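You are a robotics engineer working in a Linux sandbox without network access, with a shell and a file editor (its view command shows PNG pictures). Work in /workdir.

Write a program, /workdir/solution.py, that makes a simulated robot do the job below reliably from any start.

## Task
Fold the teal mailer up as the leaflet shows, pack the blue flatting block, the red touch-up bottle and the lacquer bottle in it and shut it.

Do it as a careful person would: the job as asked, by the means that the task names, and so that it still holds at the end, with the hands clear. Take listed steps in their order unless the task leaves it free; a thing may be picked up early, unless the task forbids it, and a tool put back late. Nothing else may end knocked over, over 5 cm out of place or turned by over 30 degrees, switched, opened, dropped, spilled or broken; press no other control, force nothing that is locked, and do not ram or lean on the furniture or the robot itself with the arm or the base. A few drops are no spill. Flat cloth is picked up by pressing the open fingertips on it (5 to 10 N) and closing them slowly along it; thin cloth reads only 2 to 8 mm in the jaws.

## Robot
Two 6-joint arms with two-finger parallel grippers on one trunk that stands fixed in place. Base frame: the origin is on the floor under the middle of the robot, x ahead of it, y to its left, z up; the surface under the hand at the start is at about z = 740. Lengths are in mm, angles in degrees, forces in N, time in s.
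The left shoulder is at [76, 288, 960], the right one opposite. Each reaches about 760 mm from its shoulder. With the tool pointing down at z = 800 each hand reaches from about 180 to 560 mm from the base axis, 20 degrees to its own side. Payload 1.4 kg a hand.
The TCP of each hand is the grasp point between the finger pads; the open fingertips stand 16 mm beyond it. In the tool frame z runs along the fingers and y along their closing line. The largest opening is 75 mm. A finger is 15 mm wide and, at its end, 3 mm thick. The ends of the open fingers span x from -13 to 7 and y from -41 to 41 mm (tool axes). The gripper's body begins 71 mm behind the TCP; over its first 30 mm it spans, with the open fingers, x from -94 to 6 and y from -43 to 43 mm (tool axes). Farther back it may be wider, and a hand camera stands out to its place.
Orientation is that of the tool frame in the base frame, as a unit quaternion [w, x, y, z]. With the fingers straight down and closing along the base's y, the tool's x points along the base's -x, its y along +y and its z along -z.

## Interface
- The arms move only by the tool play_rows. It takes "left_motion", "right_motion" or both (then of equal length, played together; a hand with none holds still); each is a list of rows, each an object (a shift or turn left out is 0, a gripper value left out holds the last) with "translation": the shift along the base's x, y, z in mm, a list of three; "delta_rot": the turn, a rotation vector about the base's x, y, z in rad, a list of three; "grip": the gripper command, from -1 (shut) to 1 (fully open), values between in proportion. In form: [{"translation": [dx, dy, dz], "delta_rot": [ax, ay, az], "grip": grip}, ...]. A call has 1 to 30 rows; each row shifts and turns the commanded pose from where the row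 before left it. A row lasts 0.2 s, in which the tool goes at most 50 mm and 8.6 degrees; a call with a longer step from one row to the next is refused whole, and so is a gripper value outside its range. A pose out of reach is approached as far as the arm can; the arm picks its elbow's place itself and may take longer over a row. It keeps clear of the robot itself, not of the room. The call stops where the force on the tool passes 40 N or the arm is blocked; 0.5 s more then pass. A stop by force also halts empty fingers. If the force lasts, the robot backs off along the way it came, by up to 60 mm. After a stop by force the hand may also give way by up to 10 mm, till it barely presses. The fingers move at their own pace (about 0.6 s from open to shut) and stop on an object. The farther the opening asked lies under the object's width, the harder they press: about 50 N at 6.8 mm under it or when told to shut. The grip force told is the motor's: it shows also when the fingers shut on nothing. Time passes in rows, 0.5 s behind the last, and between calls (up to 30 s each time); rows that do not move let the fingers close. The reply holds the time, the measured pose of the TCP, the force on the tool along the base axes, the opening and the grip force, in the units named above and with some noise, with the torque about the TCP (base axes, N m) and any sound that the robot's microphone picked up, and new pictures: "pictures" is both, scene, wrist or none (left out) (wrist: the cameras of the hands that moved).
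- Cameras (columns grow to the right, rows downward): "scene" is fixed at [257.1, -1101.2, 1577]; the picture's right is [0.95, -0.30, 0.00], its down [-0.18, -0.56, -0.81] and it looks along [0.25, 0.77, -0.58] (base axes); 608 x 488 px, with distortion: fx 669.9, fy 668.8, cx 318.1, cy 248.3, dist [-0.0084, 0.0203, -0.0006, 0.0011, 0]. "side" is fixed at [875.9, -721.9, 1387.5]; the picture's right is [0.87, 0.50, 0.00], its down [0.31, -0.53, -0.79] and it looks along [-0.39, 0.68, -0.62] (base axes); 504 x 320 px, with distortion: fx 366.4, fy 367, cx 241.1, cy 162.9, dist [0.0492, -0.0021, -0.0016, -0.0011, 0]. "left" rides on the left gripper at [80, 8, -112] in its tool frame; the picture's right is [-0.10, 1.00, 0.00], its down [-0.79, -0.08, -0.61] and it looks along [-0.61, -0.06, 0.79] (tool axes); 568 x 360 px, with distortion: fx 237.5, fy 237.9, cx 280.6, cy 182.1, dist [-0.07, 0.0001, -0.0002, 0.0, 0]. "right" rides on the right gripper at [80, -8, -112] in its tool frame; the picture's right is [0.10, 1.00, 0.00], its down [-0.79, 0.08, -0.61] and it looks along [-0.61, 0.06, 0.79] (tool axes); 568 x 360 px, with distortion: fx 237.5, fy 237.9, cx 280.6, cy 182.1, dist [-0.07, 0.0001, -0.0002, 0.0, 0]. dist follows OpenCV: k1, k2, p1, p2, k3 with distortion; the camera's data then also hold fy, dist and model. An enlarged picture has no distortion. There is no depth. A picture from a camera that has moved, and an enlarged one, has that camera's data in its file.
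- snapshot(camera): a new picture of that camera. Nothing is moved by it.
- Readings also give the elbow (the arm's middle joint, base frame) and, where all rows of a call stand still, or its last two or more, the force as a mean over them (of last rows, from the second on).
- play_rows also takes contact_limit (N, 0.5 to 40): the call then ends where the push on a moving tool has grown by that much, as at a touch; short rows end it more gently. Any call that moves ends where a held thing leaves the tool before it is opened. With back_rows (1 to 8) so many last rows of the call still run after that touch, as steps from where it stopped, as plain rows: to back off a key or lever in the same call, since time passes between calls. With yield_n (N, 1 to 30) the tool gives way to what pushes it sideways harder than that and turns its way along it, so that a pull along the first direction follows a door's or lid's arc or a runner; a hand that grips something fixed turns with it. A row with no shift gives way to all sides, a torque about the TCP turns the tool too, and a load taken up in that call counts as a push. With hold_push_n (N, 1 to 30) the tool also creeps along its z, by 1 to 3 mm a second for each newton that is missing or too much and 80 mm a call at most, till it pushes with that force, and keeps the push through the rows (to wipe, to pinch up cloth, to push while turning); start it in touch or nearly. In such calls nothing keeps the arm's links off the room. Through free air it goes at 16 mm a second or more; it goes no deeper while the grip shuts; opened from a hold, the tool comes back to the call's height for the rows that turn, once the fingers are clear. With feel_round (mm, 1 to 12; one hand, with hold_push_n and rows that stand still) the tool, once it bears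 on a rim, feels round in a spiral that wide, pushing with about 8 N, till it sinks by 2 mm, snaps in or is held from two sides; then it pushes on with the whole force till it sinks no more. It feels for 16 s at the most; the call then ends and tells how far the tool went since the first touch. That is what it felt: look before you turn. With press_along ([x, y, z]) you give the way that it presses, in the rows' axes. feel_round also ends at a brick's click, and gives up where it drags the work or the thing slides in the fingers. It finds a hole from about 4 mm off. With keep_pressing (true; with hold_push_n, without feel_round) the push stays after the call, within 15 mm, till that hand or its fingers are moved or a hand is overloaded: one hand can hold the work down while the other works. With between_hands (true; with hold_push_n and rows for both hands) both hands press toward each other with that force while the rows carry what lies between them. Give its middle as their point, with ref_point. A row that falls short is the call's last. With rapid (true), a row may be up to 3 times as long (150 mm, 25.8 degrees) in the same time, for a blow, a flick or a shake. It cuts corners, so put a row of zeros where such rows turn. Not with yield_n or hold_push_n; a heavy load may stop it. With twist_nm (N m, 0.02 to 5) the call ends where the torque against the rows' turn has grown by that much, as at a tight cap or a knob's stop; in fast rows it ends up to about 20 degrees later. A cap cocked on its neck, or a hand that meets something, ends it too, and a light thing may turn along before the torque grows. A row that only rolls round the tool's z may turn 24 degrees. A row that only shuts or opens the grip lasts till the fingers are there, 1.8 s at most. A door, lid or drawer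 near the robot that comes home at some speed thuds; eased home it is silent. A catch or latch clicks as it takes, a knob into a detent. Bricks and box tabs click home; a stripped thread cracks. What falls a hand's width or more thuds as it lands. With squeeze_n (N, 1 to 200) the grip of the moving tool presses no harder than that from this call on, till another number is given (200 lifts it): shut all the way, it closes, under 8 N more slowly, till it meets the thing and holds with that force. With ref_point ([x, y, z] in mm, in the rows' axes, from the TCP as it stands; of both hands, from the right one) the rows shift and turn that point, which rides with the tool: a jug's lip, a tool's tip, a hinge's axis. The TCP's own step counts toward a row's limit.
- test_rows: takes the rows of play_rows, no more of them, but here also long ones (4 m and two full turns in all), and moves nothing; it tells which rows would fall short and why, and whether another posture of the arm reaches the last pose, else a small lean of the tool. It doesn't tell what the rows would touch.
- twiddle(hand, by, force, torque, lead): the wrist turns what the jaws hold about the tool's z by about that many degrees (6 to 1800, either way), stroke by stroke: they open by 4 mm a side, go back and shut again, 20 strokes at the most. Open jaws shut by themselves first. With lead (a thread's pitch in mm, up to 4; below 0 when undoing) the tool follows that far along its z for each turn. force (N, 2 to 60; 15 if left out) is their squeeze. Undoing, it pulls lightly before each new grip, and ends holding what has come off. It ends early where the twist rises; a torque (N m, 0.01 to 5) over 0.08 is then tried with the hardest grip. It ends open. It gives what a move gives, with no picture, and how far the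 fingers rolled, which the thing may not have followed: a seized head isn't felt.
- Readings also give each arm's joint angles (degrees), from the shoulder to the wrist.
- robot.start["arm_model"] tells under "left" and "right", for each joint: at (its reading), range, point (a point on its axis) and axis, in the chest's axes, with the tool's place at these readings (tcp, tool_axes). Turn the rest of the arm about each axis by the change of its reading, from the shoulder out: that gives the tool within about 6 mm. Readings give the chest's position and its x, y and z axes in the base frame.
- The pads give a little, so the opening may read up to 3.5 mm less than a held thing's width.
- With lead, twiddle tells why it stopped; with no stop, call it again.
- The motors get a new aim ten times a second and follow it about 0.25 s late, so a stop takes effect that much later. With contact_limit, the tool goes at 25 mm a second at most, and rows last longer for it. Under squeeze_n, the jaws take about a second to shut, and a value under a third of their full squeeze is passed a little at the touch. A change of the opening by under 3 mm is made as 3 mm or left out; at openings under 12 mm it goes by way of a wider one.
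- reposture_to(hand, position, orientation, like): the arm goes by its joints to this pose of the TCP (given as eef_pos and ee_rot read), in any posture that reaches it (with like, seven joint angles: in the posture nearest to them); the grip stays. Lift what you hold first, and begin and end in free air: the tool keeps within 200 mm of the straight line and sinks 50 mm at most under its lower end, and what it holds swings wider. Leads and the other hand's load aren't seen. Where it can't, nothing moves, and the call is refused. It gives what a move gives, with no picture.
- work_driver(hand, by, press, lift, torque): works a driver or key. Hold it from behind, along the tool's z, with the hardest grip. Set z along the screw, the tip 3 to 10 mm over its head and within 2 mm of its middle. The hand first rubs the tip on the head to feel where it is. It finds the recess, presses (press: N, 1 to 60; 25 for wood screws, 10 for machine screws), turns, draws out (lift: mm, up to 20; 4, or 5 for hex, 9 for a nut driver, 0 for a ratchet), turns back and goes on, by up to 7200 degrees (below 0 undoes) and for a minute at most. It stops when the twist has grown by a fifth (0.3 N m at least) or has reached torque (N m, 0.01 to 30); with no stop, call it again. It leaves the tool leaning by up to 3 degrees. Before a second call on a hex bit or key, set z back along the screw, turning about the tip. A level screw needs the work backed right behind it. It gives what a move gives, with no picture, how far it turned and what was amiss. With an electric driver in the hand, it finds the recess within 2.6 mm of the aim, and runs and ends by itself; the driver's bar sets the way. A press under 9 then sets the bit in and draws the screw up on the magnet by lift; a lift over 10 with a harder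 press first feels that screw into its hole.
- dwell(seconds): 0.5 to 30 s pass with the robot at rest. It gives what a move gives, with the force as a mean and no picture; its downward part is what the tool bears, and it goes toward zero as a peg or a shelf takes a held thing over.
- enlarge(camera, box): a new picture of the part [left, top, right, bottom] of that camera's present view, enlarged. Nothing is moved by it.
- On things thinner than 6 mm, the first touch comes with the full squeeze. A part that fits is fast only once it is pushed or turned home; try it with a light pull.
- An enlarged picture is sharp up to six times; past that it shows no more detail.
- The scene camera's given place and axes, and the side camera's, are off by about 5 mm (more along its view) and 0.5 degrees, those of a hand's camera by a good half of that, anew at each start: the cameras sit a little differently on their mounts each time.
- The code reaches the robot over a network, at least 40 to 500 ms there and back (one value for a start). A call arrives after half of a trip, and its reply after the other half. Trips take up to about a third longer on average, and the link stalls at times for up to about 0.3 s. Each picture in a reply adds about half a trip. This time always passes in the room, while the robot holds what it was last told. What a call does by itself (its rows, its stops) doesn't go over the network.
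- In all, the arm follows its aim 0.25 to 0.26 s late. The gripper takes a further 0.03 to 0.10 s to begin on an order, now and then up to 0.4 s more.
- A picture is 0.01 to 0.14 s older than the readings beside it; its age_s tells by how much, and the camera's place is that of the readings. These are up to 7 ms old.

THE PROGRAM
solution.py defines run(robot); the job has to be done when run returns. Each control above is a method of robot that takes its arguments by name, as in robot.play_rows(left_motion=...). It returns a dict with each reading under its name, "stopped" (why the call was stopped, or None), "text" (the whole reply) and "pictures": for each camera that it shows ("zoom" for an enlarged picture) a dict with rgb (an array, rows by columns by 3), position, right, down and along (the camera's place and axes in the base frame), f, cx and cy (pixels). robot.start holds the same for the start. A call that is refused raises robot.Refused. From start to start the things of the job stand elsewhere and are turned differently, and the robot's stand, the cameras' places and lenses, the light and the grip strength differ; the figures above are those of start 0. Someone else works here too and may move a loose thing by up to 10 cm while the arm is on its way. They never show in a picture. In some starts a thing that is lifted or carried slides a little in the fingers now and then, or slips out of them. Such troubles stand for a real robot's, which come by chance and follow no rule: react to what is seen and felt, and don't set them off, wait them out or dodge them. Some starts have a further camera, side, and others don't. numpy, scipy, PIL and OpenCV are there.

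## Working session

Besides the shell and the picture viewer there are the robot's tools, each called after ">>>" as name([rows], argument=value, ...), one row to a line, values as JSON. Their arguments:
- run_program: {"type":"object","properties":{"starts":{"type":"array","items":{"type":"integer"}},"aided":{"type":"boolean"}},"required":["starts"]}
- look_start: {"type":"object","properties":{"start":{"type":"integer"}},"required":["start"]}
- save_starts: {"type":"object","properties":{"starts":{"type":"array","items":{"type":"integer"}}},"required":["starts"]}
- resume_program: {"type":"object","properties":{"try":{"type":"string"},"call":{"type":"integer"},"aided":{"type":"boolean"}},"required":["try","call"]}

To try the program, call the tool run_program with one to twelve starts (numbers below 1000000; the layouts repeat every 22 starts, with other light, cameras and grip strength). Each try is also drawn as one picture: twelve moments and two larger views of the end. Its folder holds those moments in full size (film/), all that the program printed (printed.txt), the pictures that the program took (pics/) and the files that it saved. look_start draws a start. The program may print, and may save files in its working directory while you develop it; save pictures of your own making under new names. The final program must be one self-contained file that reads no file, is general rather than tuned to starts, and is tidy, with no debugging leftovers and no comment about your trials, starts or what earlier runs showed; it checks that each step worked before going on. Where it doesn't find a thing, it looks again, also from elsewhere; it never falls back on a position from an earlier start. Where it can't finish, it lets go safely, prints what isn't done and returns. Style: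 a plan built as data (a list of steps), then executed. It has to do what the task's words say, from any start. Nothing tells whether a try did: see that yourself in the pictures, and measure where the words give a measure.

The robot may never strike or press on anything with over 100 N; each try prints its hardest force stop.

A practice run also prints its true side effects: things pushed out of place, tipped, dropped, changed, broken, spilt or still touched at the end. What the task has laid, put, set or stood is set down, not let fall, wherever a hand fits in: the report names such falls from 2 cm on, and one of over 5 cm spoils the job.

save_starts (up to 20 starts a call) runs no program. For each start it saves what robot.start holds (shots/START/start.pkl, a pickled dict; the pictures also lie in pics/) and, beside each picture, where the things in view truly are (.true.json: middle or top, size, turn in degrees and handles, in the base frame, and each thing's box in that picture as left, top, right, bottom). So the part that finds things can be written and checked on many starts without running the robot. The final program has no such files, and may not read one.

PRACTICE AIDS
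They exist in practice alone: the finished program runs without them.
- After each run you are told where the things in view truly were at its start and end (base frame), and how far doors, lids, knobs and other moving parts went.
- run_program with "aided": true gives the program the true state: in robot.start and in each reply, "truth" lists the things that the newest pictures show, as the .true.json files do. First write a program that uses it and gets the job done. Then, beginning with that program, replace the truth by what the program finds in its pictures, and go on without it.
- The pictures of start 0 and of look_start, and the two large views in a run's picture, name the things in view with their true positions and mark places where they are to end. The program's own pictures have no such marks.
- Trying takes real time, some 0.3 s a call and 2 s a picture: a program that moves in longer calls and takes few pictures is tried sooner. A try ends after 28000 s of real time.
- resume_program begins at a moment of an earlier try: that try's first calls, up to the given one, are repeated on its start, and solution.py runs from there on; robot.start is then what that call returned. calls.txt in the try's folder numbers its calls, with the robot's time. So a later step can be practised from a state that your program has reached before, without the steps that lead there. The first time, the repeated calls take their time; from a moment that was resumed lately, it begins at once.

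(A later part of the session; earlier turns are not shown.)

```bash
cd /workdir; cat src/a_geo.py src/b_arm.py src/c_see.py
```

```text
import cv2
import numpy as np
from scipy.spatial.transform import Rotation

TABLE = 740.0
CARD = 3.0
UP = np.array([0.0, 0.0, 1.0])
TIP = np.array([0.0, 0.0, 16.0])
CORNER = np.array([5.0, 0.0, 16.0])
HANDS = ("left", "right")
OTHER = {"left": "right", "right": "left"}
OUTWARD = {"left": 1, "right": -1}


class Trouble(Exception):
    """A step did not come out as it should."""


# ---------------------------------------------------------------- geometry

def vec(*values):
    return np.array(values, float)


def unit(v):
    return np.asarray(v, float) / np.linalg.norm(v)


def sin(degrees):
    return np.sin(np.radians(degrees))


def cos(degrees):
    return np.cos(np.radians(degrees))


def wrap(degrees):
    return (degrees + 180) % 360 - 180


def heading(degrees):
    return vec(cos(degrees), sin(degrees), 0)


def bearing(v):
    return np.degrees(np.arctan2(v[1], v[0]))


def rot(rotvec):
    return cv2.Rodrigues(np.asarray(rotvec, float))[0]


def turn(axis, degrees):
    return rot(np.asarray(axis, float) * np.radians(degrees))


def rotvec(R):
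    return Rotation.from_matrix(R).as_rotvec()


def inside(polygon, points):
    a, b = polygon, np.roll(polygon, -1, 0)
    x, y = points[:, :1], points[:, 1:2]
    cut = (b[:, 0] - a[:, 0]) * (y - a[:, 1]) / (b[:, 1] - a[:, 1] + 1e-12) + a[:, 0]
    return (((a[:, 1] > y) != (b[:, 1] > y)) & (x < cut)).sum(1) % 2 == 1


# ---------------------------------------------------------------- the mailer
# Its frame lies under the middle of the floor panel: u to the right, v toward the lid, w up.

def make_panels():
    """name: (parent, point on the crease, axis that folds it inward, outline on the flat blank)"""
    def arc(u, v, radius, first, last, n):
        return [(u + radius * cos(t), v + radius * sin(t)) for t in np.linspace(first, last, n)]

    def strip(u0, u1, half0, half1):
        return [(u0, -half0), (u1, -half1), (u1, half1), (u0, half0)]

    def band(half, v0, v1):
        return [(-half, v0), (half, v0), (half, v1), (-half, v1)]

    panels = {
        "floor": (None, (0, 0), (1, 0), band(85.7, -49, 49)),
        "front": ("floor", (0, -49), (-1, 0),
                  [(-82.4, -49), (-82.4, -114)] + arc(0, -114, 11, 180, 0, 7) + [(82.4, -114), (82.4, -49)]),
        "back": ("floor", (0, 49), (1, 0), band(82.4, 49, 114)),
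        "lid": ("back", (0, 114), (1, 0), band(74.4, 114, 208.6)),
        "tuck": ("lid", (0, 208.6), (1, 0),
                 [(-69.4, 208.6), (69.4, 208.6)] + arc(45.4, 243, 24, 0, 90, 5) + arc(-45.4, 243, 24, 90, 180, 5)),
    }
    ear = [(82.4, 52), (123, 52), (126.5, 55.5), (126.5, 97), (102, 111), (82.4, 112)]
    wing = [(74.4, 117), (84, 118), (94, 122), (104, 129), (116, 140), (129.5, 156), (129.5, 182), (74.4, 202)]
    for sign, side in ((-1, "left "), (1, "right ")):
        for name, parent, outline in (
                ("front ear", "front", [(u, -v) for u, v in ear[::-1]]),
                ("back ear", "back", ear),
                ("wing", "lid", wing),
                ("outer", "floor", strip(85.7, 150.8, 50, 50)),
                ("top", side + "outer", strip(150.8, 157.5, 46, 46)),
                ("inner", side + "top", strip(157.5, 219.5, 46, 43.5))):
            panels[side + name] = (parent, (sign * outline[0][0], 0), (0, -sign),
                                   [(sign * u, v) for u, v in outline[::sign]])
    return {name: (parent, vec(*point, CARD / 2), vec(*axis, 0), np.array(outline, float))
            for name, (parent, point, axis, outline) in panels.items()}


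def make_rim(spacing=4.0):
    """Points along all outlines: their panel, place, outward direction and whether they lie on a crease."""
    rows = []
    for index, name in enumerate(NAMES):
        outline = PANELS[name][3]
        for a, b in zip(outline, np.roll(outline, -1, 0)):
            n = max(1, round(np.linalg.norm(b - a) / spacing))
            out = unit([b[1] - a[1], a[0] - b[0]])
            points = a + np.outer((np.arange(n) + 0.5) / n, b - a)
            crease = np.any([inside(PANELS[m][3], points + 0.4 * out) for m in NAMES if m != name], 0)
            rows += [(index, *point, *out, flag) for point, flag in zip(points, crease)]
    rows = np.array(rows)
    return rows[:, 0].astype(int), rows[:, 1:3], rows[:, 3:5], rows[:, 5] > 0


def hangs_on(name, crease):
    return name is not None and (name == crease or hangs_on(PANELS[name][0], crease))


PANELS = make_panels()
NAMES = list(PANELS)
CREASES = NAMES[1:]
RIM_PANEL, RIM_POINT, RIM_OUT, RIM_CREASE = make_rim()
HANGS_ON = np.array([[hangs_on(name, crease) for crease in CREASES] for name in NAMES])


class Mailer:
    """Its state: place (3), tilt about x and y, yaw, then the angle of every crease (mm, degrees)."""
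    KEYS = ["x", "y", "z", "tilt x", "tilt y", "yaw"] + CREASES

    def __init__(self, state):
        self.state = np.array(state, float)
        self.p = self.state[:3]
        self.R = rot(np.radians([state[3], state[4], 0])) @ turn(UP, state[5])
        self.u, self.v = self.R[:, 0], self.R[:, 1]

    @classmethod
    def lying(cls, x, y, yaw):
        return cls([x, y, TABLE, 0, 0, yaw] + [0] * len(CREASES))

    def __getitem__(self, key):
        return self.state[self.KEYS.index(key)]

    def at(self, u, v, w=0.0):
        return self.p + self.R @ vec(u, v, w)

    def local(self, points):
        return (points - self.p) @ self.R

    def frames(self):
        frames = {"floor": (self.R, self.p)}
        for name, angle in zip(CREASES, self.state[6:]):
            parent, point, axis, _ = PANELS[name]
            R, p = frames[parent]
            fold = turn(axis, angle)
            frames[name] = (R @ fold, p + R @ (point - fold @ point))
        return frames

    def on(self, panel, u, v, w=CARD / 2):
        """Where a point of the flat blank is now."""
        R, p = self.frames()[panel]
        return p + R @ vec(u, v, w)


# ---------------------------------------------------------------- the arms

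class Arm:
    """One arm's kinematics, and the errors between its readings and where the hand truly is.

    error: joint offsets (6, degrees), sag under its weight (6, degrees), camera mount (3 mm, 3 degrees).
    """
    JOINTS = [0, 1, 3, 4, 5, 6]
    ERROR_SPREAD = vec(1.2, 1.8, 2.2, 3, 3, 3, 0, .3, .5, .7, .3, 0, 2.2, 2.2, 2.2, .3, .3, .3)
    PLAY_SPREAD = vec(.1, .1, .12, .25, .25, .25)
    STIFFNESS = vec(80, 80, 80, 10, 10, 10)

    def __init__(self, name, start):
        model, chest = start["arm_model"][name], np.array(start["chest position"], float)
        self.name = name
        self.q0 = np.array(model["at"], float)[self.JOINTS]
        self.limits = np.array(model["range"], float)[self.JOINTS]
        self.points = np.array(model["point"], float)[self.JOINTS] + chest
        self.axes = np.array([unit(model["axis"][j]) for j in self.JOINTS])
        self.tcp = np.array(model["tcp"], float) + chest
        self.R0 = Rotation.from_matrix(np.array(model["tool_axes"]).T).as_matrix()
        self.base = vec(*self.points[0][:2], TABLE)
        self.error = np.zeros(18)
        self.read(start)
        self.resync()
        self.unsure = False

    def read(self, reply):
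        self.q = np.array(reply[self.name + "_joint angles"], float)[self.JOINTS]
        self.read_p = np.array(reply[self.name + "_eef_pos"], float)
        self.read_R = Rotation.from_quat(np.roll(reply[self.name + "_ee_rot"], -1)).as_matrix()
        self.gap = reply[self.name + "_finger_gap"]
        self.force = np.array(reply[self.name + "_force"], float)

    def resync(self):
        """After a stop the robot's command is where the hand has got to."""
        self.command, self.aim, self.aim_q = (self.read_p, self.read_R), self.pose(), self.q
        self.push, self.unsure = np.zeros(3), True

    def forward(self, q):
        R, t, points, axes = np.eye(3), np.zeros(3), [], []
        for point, axis, angle in zip(self.points, self.axes, q - self.q0):
            points.append(R @ point + t)
            axes.append(R @ axis)
            joint = turn(axis, angle)
            R, t = R @ joint, t + R @ (point - joint @ point)
        return R @ self.tcp + t, R @ self.R0, np.array(points), np.array(axes)

    def inverse(self, p, R, q=None):
        """Joint angles for a pose, and how far they keep from their limits (below zero: out of reach)."""
        q = vec(bearing(p - self.base), 40, 90, 35, 90, 0) if q is None else q
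        for _ in range(30):
            p_now, R_now, points, axes = self.forward(q)
            miss = np.r_[p - p_now, 200 * rotvec(R @ R_now.T)]
            if np.linalg.norm(miss) < 0.2:
                q = wrap(q)
                return q, np.minimum(q - self.limits[:, 0], self.limits[:, 1] - q).min()
            J = np.vstack([np.cross(axes, p_now - points).T, 200 * axes.T])
            step = np.degrees(J.T @ np.linalg.solve(J @ J.T + 9 * np.eye(6), miss))
            q = q + step * min(1, 25 / np.abs(step).max())
        return np.clip(wrap(q), *self.limits.T), -90.0

    def offsets(self, q, error):
        p, _, points, axes = self.forward(q)
        return error[:6] + error[6:12] * (np.cross(p - points, -UP) * axes).sum(1) / 400

    def drift(self, q, error, play=0):
        """The rigid motion (R, t) from the hand as read at these joint angles to the true hand."""
        p0, R0 = self.forward(q)[:2]
        p1, R1 = self.forward(q + self.offsets(q, error) + play)[:2]
        return R1 @ R0.T, p1 - R1 @ R0.T @ p0

    def pose(self):
        R, t = self.drift(self.q, self.error)
        return R @ self.read_p + t, R @ self.read_R

    def tip(self, offset=TIP):
        p, R = self.pose()
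        return p + R @ offset

    def command_for(self, p, R, push=np.zeros(3)):
        """The pose to ask for so that the hand truly goes to (p, R) while its fingertips push with a force."""
        q, margin = self.inverse(p, R, self.aim_q)
        if margin > -20:
            self.aim_q = q - self.offsets(q, self.error)
        drift, t = self.drift(self.aim_q, self.error)
        p0, R0, points, axes = self.forward(self.aim_q)
        give = np.cross(axes, p0 + R0 @ TIP - points) @ push / 1000 / self.STIFFNESS
        p1, R1 = self.forward(self.aim_q + np.degrees(give))[:2]
        return drift.T @ (p - t) + p1 - p0, R1 @ R0.T @ drift.T @ R


def tool(along, closing, camera):
    """The hand's orientation: fingers along one direction, closing along another, its camera toward a third."""
    z = unit(along)
    x = unit(np.cross(closing, z))
    x = x if x @ camera > 0 else -x
    return np.column_stack([x, np.cross(z, x), z])


def leaning(toward, tilt):
    """A direction that leans from straight down toward a level one."""
    return unit([toward[0], toward[1], 0]) * sin(tilt) - UP * cos(tilt)


def tip_at(point, R, offset=TIP):
    """The pose that puts a point of the hand (the fingertips, unless told otherwise) at a place."""
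    return point - R @ offset, R


# ---------------------------------------------------------------- pictures

def ramp(values, zero, one):
    return np.clip((values - zero) / (one - zero), 0, 1)


def bench_grid(xs, ys, height=0.0):
    return np.dstack([*np.meshgrid(xs, ys), np.full((len(ys), len(xs)), TABLE + height)])


class View:
    """A picture with its camera. p and R are the camera's place and axes as best known."""

    def __init__(self, name, picture, arm=None):
        self.name, self.arm = name, arm
        self.image = cv2.GaussianBlur(np.asarray(picture["rgb"], np.float32), (0, 0), 0.7)
        self.given_p = self.p = np.array(picture["position"], float)
        axes = np.column_stack([picture["right"], picture["down"], picture["along"]])
        self.given_R = self.R = Rotation.from_matrix(axes).as_matrix()
        self.f = vec(picture["f"], picture.get("fy", picture["f"]))
        self.centre = vec(picture["cx"], picture["cy"])
        self.dist = np.zeros(5) if picture.get("dist") is None else np.array(picture["dist"], float)
        self.size = vec(*self.image.shape[1::-1])
        if arm:
            self.q, self.tool_R, self.gap = arm.q, arm.read_R, arm.gap
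        r, g, b = np.moveaxis(self.image, 2, 0)
        self.green = np.ascontiguousarray(g)
        self.teal = (np.minimum(g, b) - r - np.maximum(0, b - 1.15 * g)) / (r + g + b + 60)
        self.colours = self.sort_colours()
        self.label = (self.teal > 0.06).astype(np.float32) - self.colours["bench"]
        self.coarse = None

    def sort_colours(self):
        """For each colour a layer from 0 to 1. The bench's own colour tells the picture's brightness and cast."""
        pixels = self.project(bench_grid(np.arange(330, 700, 8), np.arange(-400, 400, 8)))
        seen = self.sample(self.image, pixels)[self.shows(pixels)]
        seen = seen[seen[:, 0] >= 0.95 * seen[:, 1:].max(1)]
        warmth = seen[:, 0] - seen[:, 2]
        bench = np.median(seen[warmth >= np.percentile(warmth, 40)], 0) if len(seen) > 20 else vec(150, 130, 105)
        r, g, b = np.moveaxis(np.log((self.image + 8) / (bench + 8)).astype(np.float32), 2, 0)
        plain = ramp(self.teal, 0.07, 0.04)
        return {"bench": ramp(r - b, -0.22, -0.12) * ramp(r - g, 0.35, 0.2) * ramp(g, -1.1, -0.8) * plain,
                "blue": ramp(b - g, 0.25, 0.5) * ramp(b - r, 0.55, 0.85) * plain,
                "red": ramp(r - g, 0.2, 0.6),
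                "cream": ramp(g - r, 0.0, 0.07) * ramp(g, -0.25, 0.15) * plain,
                "black": self.specks(ramp(r, -0.05, -0.4) * ramp(b - r, 0.05, 0.22) * ramp(b - g, 0.55, 0.4) * plain)}

    def specks(self, layer, largest=60):
        """A layer without its lines and without the patches that are larger than so many mm on the bench."""
        solid = cv2.morphologyEx((layer > 0.3).astype(np.uint8), cv2.MORPH_OPEN, np.ones((3, 3)))
        _, patches, boxes, middles = cv2.connectedComponentsWithStats(solid)
        depth = (TABLE + 25 - self.p[2]) / np.minimum(self.rays(middles)[:, 2], -0.05)
        small = boxes[:, 2:4].max(1) * depth / self.f[0] < largest
        return layer * cv2.dilate((small[patches] & (patches > 0)).astype(np.uint8), np.ones((3, 3)))

    def project(self, points):
        d = (np.asarray(points, float) - self.p) @ self.R
        x, y = np.moveaxis(d[..., :2] / np.maximum(d[..., 2:], 1e-3), -1, 0)
        k, r2 = self.dist, np.minimum(x * x + y * y, 3.3)
        radial = 1 + k[0] * r2 + k[1] * r2 ** 2 + k[4] * r2 ** 3
        bent = np.stack([x * radial + 2 * k[2] * x * y + k[3] * (r2 + 2 * x * x),
                         y * radial + k[2] * (r2 + 2 * y * y) + 2 * k[3] * x * y], -1)
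        return np.where(((d[..., 2] > 15) & (r2 < 3.2))[..., None], self.centre + self.f * bent, -1e4)

    def rays(self, pixels):
        K = np.array([[self.f[0], 0, self.centre[0]], [0, self.f[1], self.centre[1]], [0, 0, 1]])
        flat = cv2.undistortPoints(np.asarray(pixels, float).reshape(-1, 1, 2), K, self.dist)[:, 0]
        return np.c_[flat, np.ones(len(flat))] @ self.R.T

    def shows(self, pixels, border=4):
        return np.all((pixels > border) & (pixels < self.size - 1 - border), -1)

    @staticmethod
    def sample(layer, pixels):
        return cv2.remap(layer, np.asarray(pixels, np.float32), None, cv2.INTER_LINEAR)

    def at(self, layer, points):
        """A layer's values where these points are seen; zero outside the picture."""
        return self.sample(layer, self.project(points))

    def overlap(self, frames, shrink=4):
        """How much of a mailer with these panel frames would fall on teal, less what would fall on the bench."""
        size = (self.size / shrink).astype(int)
        if self.coarse is None:
            grid = np.stack(np.meshgrid(np.arange(size[0]), np.arange(size[1])), -1) * shrink
            straight = np.dstack([(grid - self.centre) / self.f, np.ones(size[::-1])])
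            self.coarse = self.sample(cv2.blur(self.label, (shrink, shrink)),
                                      self.project(self.p + 100 * straight @ self.R.T))
        mask = np.zeros(size[::-1], np.uint8)
        for name, (R, p) in frames.items():
            d = (PANELS[name][3] @ R[:, :2].T + p + R[:, 2] * CARD / 2 - self.p) @ self.R
            if d[:, 2].max() > 20:
                pixels = (self.centre + self.f * d[:, :2] / np.maximum(d[:, 2:], 10)) / shrink
                cv2.fillPoly(mask, [np.round(pixels * 8).astype(np.int32)], 1, cv2.LINE_8, 3)
        return float((self.coarse * mask).sum())


def crossings(frames, eye, points):
    """For each ray from the eye and each panel: how far along it meets the panel (1: at its point)."""
    found = np.full((len(points), len(NAMES)), np.inf)
    for index, name in enumerate(NAMES):
        R, p = frames[name]
        origin, rays = (eye - p) @ R, (points - eye) @ R
        for face in (0, CARD):
            t = (face - origin[2]) / (rays[:, 2] + 1e-9)
            met = (t > 0) & inside(PANELS[name][3], origin[:2] + t[:, None] * rays[:, :2])
            found[met, index] = np.minimum(found[met, index], t[met])
    return found


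def expected_edges(frames, view):
    """The points where the picture should show the end of a teal face, against the room or against a cut edge."""
    R = np.array([frames[name][0] for name in NAMES])[RIM_PANEL]
    normal, out = R[:, :, 2], np.einsum("nij,nj->ni", R[:, :, :2], RIM_OUT)
    P = np.einsum("nij,nj->ni", R[:, :, :2], RIM_POINT) + np.array([frames[name][1] for name in NAMES])[RIM_PANEL]
    facing = ((view.p - P) * normal).sum(1) / np.linalg.norm(view.p - P, axis=1)
    P = P + normal * (facing[:, None] > 0) * CARD
    k = np.flatnonzero(view.shows(view.project(P)) & (np.abs(facing) > 0.15))
    P, out, along, panel = P[k], out[k], np.cross(normal[k], out[k]), RIM_PANEL[k]
    distance = np.linalg.norm(P - view.p, axis=1)
    ray = (P - view.p) / distance[:, None]
    across = np.cross(ray, along)
    across *= (np.sign((across * out).sum(1)) / np.linalg.norm(across, axis=1))[:, None]
    before = crossings(frames, view.p, P - out)
    before[np.arange(len(k)), panel] = np.inf
    cut = np.where(RIM_CREASE[k], 0, CARD * np.maximum(0, -(out * ray).sum(1)))
    beyond = crossings(frames, view.p, P + across * (cut + 1.2)[:, None]).min(1, initial=np.inf)
    free = np.isinf(beyond)
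    use = (before.min(1, initial=np.inf) > 1 - 2 / distance) & (free | (cut * view.f[0] / distance > 1.2) & (beyond > 1))
    pixels = view.project(P)
    n = (view.project(P + along) - pixels)[:, ::-1] * [1, -1]
    n *= (np.sign(((view.project(P + across) - pixels) * n).sum(1)) / (np.linalg.norm(n, axis=1) + 1e-9))[:, None]
    return {"P": P[use], "pixel": pixels[use], "normal": n[use], "panel": panel[use], "free": free[use]}


def find_edges(view, edges, reach):
    """How far from each expected point, along its normal, the picture has such an edge, and whether it has one."""
    if not len(edges["P"]):
        return np.zeros(0), np.zeros(0, bool)
    reach = np.broadcast_to(reach, len(edges["P"]))[:, None]
    s = np.arange(-np.ceil(reach.max()) - 2, np.ceil(reach.max()) + 2.1, 0.5)
    n = edges["normal"][:, None]
    line = edges["pixel"][:, None] + n * s[:, None]
    beside = [line + n[..., ::-1] * [shift, -shift] for shift in (-2, 0, 2)]
    teal = np.array([view.sample(view.teal, points) for points in beside])
    green = np.array([view.sample(view.green, points) for points in beside])
    fades = (teal[..., :-6] - teal[..., 6:]).min(0)
    darkens = 0.25 * ((green[..., :-6] - green[..., 6:]) / (green[..., :-6] + 20)).min(0)
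    valid = (teal[1, :, :-6] > 0.08) & view.shows(line[:, 3:-3], 3)
    score, s = np.where(edges["free"][:, None], fades, np.maximum(fades, darkens)) * valid, s[3:-3]
    peak = (score >= np.roll(score, 1, 1)) & (score > np.roll(score, -1, 1)) & (score > 0.05) & (np.abs(s) <= reach)
    peak &= np.roll(valid, 1, 1) & np.roll(valid, -1, 1)
    j = np.argmax(peak * (np.minimum(score, 0.15) + 0.05) / (1 + (s / (0.6 * reach)) ** 2), 1).clip(1, len(s) - 2)
    a, b, c = (score[np.arange(len(j)), j + k] for k in (-1, 0, 1))
    return s[j] + 0.25 * np.clip((a - c) / np.minimum(a - 2 * b + c, -1e-6), -1, 1), peak[np.arange(len(j)), j]


def find_fingertip(view, near):
    """The pixel of the dark fingertip that points up the picture near a pixel, or None."""
    x, y = np.round(near).astype(int)
    patch = cv2.resize(view.image[y - 14:y + 16, x - 14:x + 15].max(2), None, fx=4, fy=4, interpolation=cv2.INTER_CUBIC)
    dark, light = np.percentile(patch[-24:], 12), np.median(patch[:12])
    if light < 1.6 * dark or patch[:12].min() < 0.7 * light:
        return None
    parts = cv2.connectedComponents((patch < (dark + light) / 2).astype(np.uint8))[1]
    rows, columns = np.nonzero(parts == np.bincount(parts[-4], minlength=2)[1:].argmax() + 1)
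    if not len(rows) or rows.min() < 12:
        return None
    return vec(x - 14 + (columns[rows < rows.min() + 6].mean() - 1.5) / 4, y - 14 + (rows.min() - 2) / 4)




def match_blank(views, cell=5):
    """The flat blank that covers the most teal and the least bench, and the share of it that was seen as teal."""
    xs, ys = np.arange(-60, 1000, cell), np.arange(-700, 700, cell)
    label = np.clip(sum(view.at(view.label, bench_grid(xs, ys)) for view in views), -1, 1)
    half, best = 280 // cell, (-np.inf,)
    for yaw in range(0, 360, 4):
        mask = np.zeros((2 * half + 1,) * 2, np.float32)
        for *_, outline in PANELS.values():
            cv2.fillPoly(mask, [np.round(outline @ turn(UP, yaw)[:2, :2].T / cell + half).astype(np.int32)], 1)
        _, share, _, (i, j) = cv2.minMaxLoc(cv2.matchTemplate(label, mask / mask.sum(), cv2.TM_CCORR))
        best = max(best, (share, xs[i + half], ys[j + half], yaw))
    return Mailer.lying(*best[1:]), best[0]


class Thing:
    """A thing to pack: points of its surface by colour, the ways it can lie, and where it was last seen."""

    def __init__(self, name, hand, colour, size):
        self.name, self.hand, self.colour, self.size = name, hand, colour, vec(*size)
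        self.round = size[0] == size[1]
        self.p, self.R, self.packed = None, np.eye(3), False
        if self.round:
            self.parts = {colour: self.rings((15, 2, 0.5), (12.5, 5, 1.5)),
                          "black": self.rings((8, 11, 0), (8, 19, 1), (7, 20, 9), (3, 20, 9))}
            self.stances = [(np.eye(3), [0]), (turn(vec(0, 1, 0), 90), range(0, 360, 15))]
        else:
            signs = np.array([(x, y, z) for x in np.linspace(-1, 1, 5) for y in (-1, 0, 1) for z in (-1, 1)])
            self.parts = {colour: (signs * (self.size / 2 - 1), None)}
            self.stances = [(np.eye(3), range(0, 180, 10))]

    @staticmethod
    def rings(*rings):
        """Points and normals on rings of (radius, height, how much they face up)."""
        ways = [heading(angle) for angle in range(0, 360, 30)]
        return (np.array([radius * way + z * UP for radius, z, _ in rings for way in ways]),
                np.array([unit(way + up * UP) for _, _, up in rings for way in ways]))

    def height(self, R=None):
        R = self.R if R is None else R
        return self.size[np.abs(R[2]).argmax()]

    def likeness(self, view, places, R):
        """How well the picture shows it at each of these places, from 0 to 1."""
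        total = np.ones(len(places))
        for colour, (points, normals) in self.parts.items():
            facing = np.ones(len(points)) if normals is None else np.clip(normals @ R.T @ unit(view.p - places[0]), 0, 0.4)
            total *= view.at(view.colours[colour], places[:, None] + points @ R.T) @ facing / (facing.sum() + 1e-3)
        round_about = places[:, None] + [self.size.max() * heading(angle) for angle in range(0, 360, 30)]
        ground = view.at(view.colours["bench"], round_about) + (view.at(view.teal, round_about) > 0.06)
        if self.colour == "cream":
            total *= ramp(view.at(view.colours["red"], places[:, None] + self.parts["cream"][0] @ R.T).mean(1), 0.15, 0.03)
        return total ** (1 / len(self.parts)) * ramp(ground.mean(1), 0.3, 0.7)

    def match(self, view, near=None, within=130, cell=4):
        """Its likeness, middle and axes where the picture shows it best."""
        xs, ys = np.arange(200, 800, cell), np.arange(-600, 600, cell)
        grid = bench_grid(xs, ys, 22)
        hint = np.prod([cv2.blur(view.at(view.colours[colour], grid), (9, 9)) for colour in self.parts], 0)
        hint *= cv2.blur(np.abs(view.at(view.label, grid)), (25, 25)) ** 2
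        if near is not None:
            hint *= np.linalg.norm((grid - near)[..., :2], axis=2) < within
        best = (0.0, None, None)
        for _ in range(5):
            seed = grid.reshape(-1, 3)[hint.argmax()]
            hint *= np.linalg.norm(grid - seed, axis=2) > 30
            for k, (stance, yaws) in enumerate(self.stances):
                middle = vec(*seed[:2], TABLE + self.height(stance) / 2)
                for span, steps in ((21, 15), (4, 9)):
                    offsets = np.linspace(-span, span, steps)
                    places = middle + (bench_grid(offsets, offsets) - TABLE * UP).reshape(-1, 3)
                    scores = np.array([self.likeness(view, places, turn(UP, yaw) @ stance) for yaw in yaws])
                    weights = np.exp(60 * (scores - scores.max()))
                    middle, yaw = weights.sum(0) @ places / weights.sum(), yaws[weights.sum(1).argmax()]
                    yaws = yaw + np.linspace(-8, 8, 9) if len(yaws) > 1 else yaws
                best = max(best, (scores.max() * (0.75 if k else 1), middle, turn(UP, yaw) @ stance), key=lambda found: found[0])
        return best


def make_things():
    return [Thing("blue flatting block", "right", "blue", (60, 38, 20)),
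            Thing("red touch-up bottle", "left", "red", (32, 32, 40)),
            Thing("lacquer bottle", "left", "cream", (32, 32, 40))]
```

```bash
cd /workdir; cat src/d_fit.py src/e_rig.py
```

```text
class Estimate:
    """What is known about the arms' errors, the fixed cameras and the mailer, refined with every picture."""
    PART = {"left": slice(0, 18), "right": slice(18, 36), "scene": slice(36, 42), "side": slice(42, 48),
            "left play": slice(48, 54), "right play": slice(54, 60), "mailer": slice(60, 60 + len(Mailer.KEYS))}
    EDGE_NOISE = 2.0

    def __init__(self, arms):
        self.arms = arms
        self.x = np.zeros(self.PART["mailer"].stop)
        fixed = vec(6, 6, 6, 0.5, 0.5, 0.5)
        self.cov = np.diag(np.r_[Arm.ERROR_SPREAD, Arm.ERROR_SPREAD, fixed, fixed, np.zeros(len(self.x) - 48)] ** 2)
        self.random = np.random.default_rng(0)

    @property
    def mailer(self):
        return Mailer(self.x[self.PART["mailer"]])

    def index(self, key):
        return self.PART["mailer"].start + Mailer.KEYS.index(key)

    def spread(self, key):
        return np.sqrt(self.cov[self.index(key), self.index(key)])

    def forget(self, indices, spread):
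        self.cov[indices, :] = self.cov[:, indices] = 0
        self.cov[indices, indices] = np.square(spread)

    def expect(self, key, value=None, spread=0.0):
        """Take a new guess for one of the mailer's values."""
        if value is not None:
            self.x[self.index(key)] = value
        self.forget([self.index(key)], spread)

    def suppose(self, guesses):
        """guesses {key: (value, spread)}"""
        for key, (value, spread) in guesses.items():
            self.expect(key, value, spread)

    def loosen(self, keys, spread):
        for key in keys:
            self.cov[self.index(key), self.index(key)] += spread ** 2

    def trust_cameras(self):
        self.forget(np.arange(48), 0)

    def place(self, view, x=None):
        x = self.x if x is None else x
        error = x[self.PART[view.name]]
        if view.arm:
            R, t = view.arm.drift(view.q, error, x[self.PART[view.name + " play"]])
            view.p = R @ (view.given_p + view.tool_R @ error[12:15]) + t
            view.R = R @ rot(view.tool_R @ np.radians(error[15:])) @ view.given_R
        else:
            view.p, view.R = view.given_p + error[:3], rot(np.radians(error[3:])) @ view.given_R
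        return view

    def camera_motion(self, view):
        """How the camera shifts and turns with each value."""
        motion = np.zeros((6, len(self.x)))
        self.place(view)
        p, R = view.p, view.R
        for part in [view.name] + [view.name + " play"] * bool(view.arm):
            for i in range(self.PART[part].start, self.PART[part].stop):
                if self.cov[i, i] > 0:
                    self.place(view, self.x + 0.1 * np.eye(len(self.x))[i])
                    motion[:, i] = np.r_[view.p - p, rotvec(view.R @ R.T)] / 0.1
        self.place(view)
        return motion

    def slopes(self, view, motion, mailer, frames, P, normal, panel):
        """How each edge point moves along its normal in the picture with each value."""
        pixel = view.project(P)
        G = np.stack([((view.project(P + 0.1 * axis) - pixel) * normal).sum(1) / 0.1 for axis in np.eye(3)], 1)
        J = -np.hstack([G, np.cross(P - view.p, G)]) @ motion
        columns = [G, np.radians(np.cross(P - mailer.p, G))]
        for k, name in enumerate(CREASES):
            (R, p), (_, point, axis, _) = frames[name], PANELS[name]
            columns.append((np.radians((np.cross(R @ axis, P - p - R @ point) * G).sum(1)) * HANGS_ON[panel, k])[:, None])
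        J[:, self.PART["mailer"]] = np.hstack(columns)
        return J

    def root(self):
        values, vectors = np.linalg.eigh(self.cov)
        return vectors[:, values > 1e-9] * np.sqrt(values[values > 1e-9])

    def search(self, views, motions, root, tries):
        """A rough fit by the areas of teal, for when the guess may be far off."""
        places = [(view.p, view.R) for view in views]

        def score(z):
            change = root @ z
            frames, total = Mailer((self.x + change)[self.PART["mailer"]]).frames(), 0.0
            for view, motion, (p, R) in zip(views, motions, places):
                twist = motion @ change
                view.p, view.R = p + twist[:3], rot(twist[3:]) @ R
                total += view.overlap(frames)
            return total - 0.5 * z @ z

        best = np.zeros(root.shape[1])
        for width in (1.2, 0.8, 0.5, 0.35, 0.25, 0.15, 0.1):
            guesses = np.vstack([best, best + width * self.random.standard_normal((tries, len(best)))])
            top = guesses[np.argsort([-score(z) for z in guesses])[:5]]
            best = max([top[0], top.mean(0)], key=score)
        return best

    def fit(self, views, tries=0):
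        """Bring the estimate into line with these pictures. Gives the share of expected edges found in each."""
        for hand in HANDS:
            self.x[self.PART[hand + " play"]] = 0
            self.forget(np.arange(len(self.x))[self.PART[hand + " play"]], Arm.PLAY_SPREAD)
        motions = [self.camera_motion(view) for view in views]
        root, x0 = self.root(), self.x.copy()
        z = self.search(views, motions, root, tries) if tries else np.zeros(root.shape[1])
        for width in np.array([1, 0.7, 0.45, 0.3, 0.2, 0.1, 0.05, 0]) * (1.0 if tries else 2.5):
            self.x = x0 + root @ z
            mailer = self.mailer
            frames, rows, misses, reaches, shares = mailer.frames(), [], [], [], []
            for view, motion in zip(views, motions):
                edges = expected_edges(frames, self.place(view))
                J = self.slopes(view, motion, mailer, frames, edges["P"], edges["normal"], edges["panel"]) @ root
                reach = np.clip(width * np.linalg.norm(J, axis=1), 0, 32) + 3
                miss, found = find_edges(view, edges, reach)
                rows.append(J[found]), misses.append(miss[found]), reaches.append(reach[found])
                shares.append(found.sum() / (len(found) + 1))
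            J, miss, reach = np.vstack(rows), np.concatenate(misses), np.concatenate(reaches)
            step = np.zeros(len(z))
            for soft in (1, 0.5, 0.35, 0.35):
                weight = 1 / (1 + ((miss - J @ step) / (soft * reach)) ** 2) ** 2 / (self.EDGE_NOISE * reach / 3) ** 2
                information = np.eye(len(z)) + J.T @ (J * weight[:, None])
                step = np.linalg.solve(information, J.T @ (weight * miss) - z)
            z = z + step
        self.x, self.cov = x0 + root @ z, root @ np.linalg.solve(information, root.T)
        self.share_errors()
        for view in views:
            self.place(view)
        return shares

    def fit_fingertips(self, view):
        """The fingertips in a hand's own picture tell how its camera sits on the mount."""
        points = view.arm.read_p + np.array([[5.7, s * (view.gap / 2 + 2), 16] for s in (-1, 1)]) @ view.tool_R.T
        mount = np.arange(12, 18) + self.PART[view.name].start

        def pixels(error):
            view.p = view.given_p + view.tool_R @ error[:3]
            view.R = rot(view.tool_R @ np.radians(error[3:])) @ view.given_R
            return view.project(points)

        expected = pixels(self.x[mount])
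        seen = [find_fingertip(view, pixel) for pixel in expected]
        if all(pixel is not None for pixel in seen):
            J = np.zeros((4, len(self.x)))
            J[:, mount] = np.column_stack([(pixels(self.x[mount] + 0.1 * e) - expected).ravel() / 0.1 for e in np.eye(6)])
            miss, noise = (seen - expected).ravel(), J @ self.cov @ J.T + 1.5 ** 2 * np.eye(4)
            if miss @ np.linalg.solve(noise, miss) < 20:
                gain = self.cov @ J.T @ np.linalg.inv(noise)
                self.x, self.cov = self.x + gain @ miss, self.cov - gain @ J @ self.cov
        self.share_errors()

    def share_errors(self):
        for hand in HANDS:
            self.arms[hand].error = self.x[self.PART[hand]].copy()


# ---------------------------------------------------------------- moving and looking

class Rig:
    """The robot, moved in true poses."""

    def __init__(self, robot):
        self.robot = robot
        self.arms = {hand: Arm(hand, robot.start) for hand in HANDS}
        self.known = Estimate(self.arms)
        self.fixed = {name: View(name, picture) for name, picture in robot.start["pictures"].items() if name not in HANDS}
        self.things = make_things()
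        self.edge = None
        self.stopped = None
        self.clicks = 0

    @property
    def mailer(self):
        return self.known.mailer

    def take(self, reply):
        self.clicks += sum(line.count("click") for line in reply["text"].split("\n") if line.startswith("heard"))
        for arm in self.arms.values():
            if arm.name + "_eef_pos" in reply:
                arm.read(reply)
        return reply

    def line(self, hand, poses, step=35.0, swing=7.0):
        """Poses a row apart, on straight lines from the hand's present aim through the given ones."""
        (p, R), path = self.arms[hand].aim, []
        for p_next, R_next in poses:
            change = rotvec(R_next @ R.T)
            n = int(np.ceil(max(np.linalg.norm(p_next - p) / step, np.degrees(np.linalg.norm(change)) / swing, 0.5)))
            path += [(p + (p_next - p) * t, rot(change * t) @ R) for t in np.arange(1, n + 1) / n]
            p, R = p_next, R_next
        return path

    def play(self, paths, gaps=None, pushes=None, **options):
        """Run paths {hand: poses}, together. False if it was cut short.

        gaps {hand: opening, or one for each pose}; pushes {hand: force to build up on the way and then keep}.
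        """
        n = max(len(path) for path in paths.values())
        rows = {}
        for hand, path in paths.items():
            arm, gap = self.arms[hand], (gaps or {}).get(hand)
            push = (pushes or {}).get(hand)
            push = arm.push if push is None else push
            p, R = arm.command
            rows[hand] = []
            for i in range(n):
                k = (i * len(path)) // n
                p_next, R_next = arm.command_for(*path[k], arm.push + (push - arm.push) * (i + 1) / n)
                shift, change = p_next - p, rotvec(R_next @ R.T)
                shift *= min(1, 48 / (np.linalg.norm(shift) + 1e-9))
                change *= min(1, 0.147 / (np.linalg.norm(change) + 1e-9))
                row = {"translation": shift.tolist(), "delta_rot": change.tolist()}
                if gap is not None:
                    row["grip"] = float(np.clip((gap if np.isscalar(gap) else gap[k]) / 37.5 - 1, -1, 1))
                rows[hand].append(row)
                p, R = p + shift, rot(change) @ R
            arm.command, arm.aim, arm.push = (p, R), path[-1], push
        for first in range(0, n, 30):
            try:
                reply = self.take(self.robot.play_rows(**{h + "_motion": r[first:first + 30] for h, r in rows.items()}, **options))
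                self.stopped = reply["stopped"] or ("out of reach" if "out of reach" in reply["text"] else None)
            except self.robot.Refused as refusal:
                self.stopped = str(refusal)
            if self.stopped:
                for hand in paths:
                    self.arms[hand].resync()
                return False
        return True

    def move(self, hand, *poses, gap=None, push=None, step=35.0, swing=7.0, **options):
        return self.play({hand: self.line(hand, poses, step, swing)}, {hand: gap}, {hand: push}, **options)

    def bear(self, hand, push, rows=5):
        return self.play({hand: [self.arms[hand].aim] * rows}, pushes={hand: push})

    def recover(self, hand):
        """After a stop the robot's command isn't known exactly: set it anew, in free air."""
        arm = self.arms[hand]
        if getattr(arm, "unsure", False):
            p, R = arm.command_for(*arm.aim)
            self.take(self.robot.reposture_to(hand=hand, position=p.tolist(), like=np.insert(arm.q, 2, 0).tolist(),
                                              orientation=np.roll(Rotation.from_matrix(R).as_quat(), 1).tolist()))
            arm.command, arm.unsure = (p, R), False

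    def shift(self, hand, by, **options):
        p, R = self.arms[hand].aim
        return self.move(hand, (p + by, R), **options)

    def grip(self, hand, gap, **options):
        return self.play({hand: [self.arms[hand].aim] * 2}, {hand: gap}, **options)

    def wait(self, seconds):
        self.take(self.robot.dwell(seconds=seconds))

    def picture(self, name, around=None, half=300.0):
        if name in HANDS:
            reply = self.take(self.robot.snapshot(camera=name))
            return self.known.place(View(name, reply["pictures"][name], self.arms[name]))
        if around is None:
            return self.known.place(View(name, self.take(self.robot.snapshot(camera=name))["pictures"][name]))
        camera = self.known.place(self.fixed[name])
        size = camera.size / 2 * min(1, 2 * half * camera.f[0] / np.linalg.norm(around - camera.p) / camera.size[0])
        middle = np.clip(camera.project(around), size, camera.size - size)
        box = [int(round(value)) for value in np.r_[middle - size, middle + size]]
        return self.known.place(View(name, self.take(self.robot.enlarge(camera=name, box=box))["pictures"]["zoom"]))

    def look(self, *cameras, tries=0):
        """Fit the mailer to new pictures. The arms' errors may change with it, and their aims are kept true."""
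        before = {hand: arm.drift(arm.aim_q, arm.error) for hand, arm in self.arms.items()}
        views = [self.picture(name, self.mailer.at(0, 30, 40)) for name in cameras]
        self.shares = self.known.fit(views, tries)
        for hand, arm in self.arms.items():
            (R0, t0), (R1, t1), (p, R) = before[hand], arm.drift(arm.aim_q, arm.error), arm.aim
            arm.aim = (R1 @ R0.T @ (p - t0) + t1, R1 @ R0.T @ R)
        return views
```

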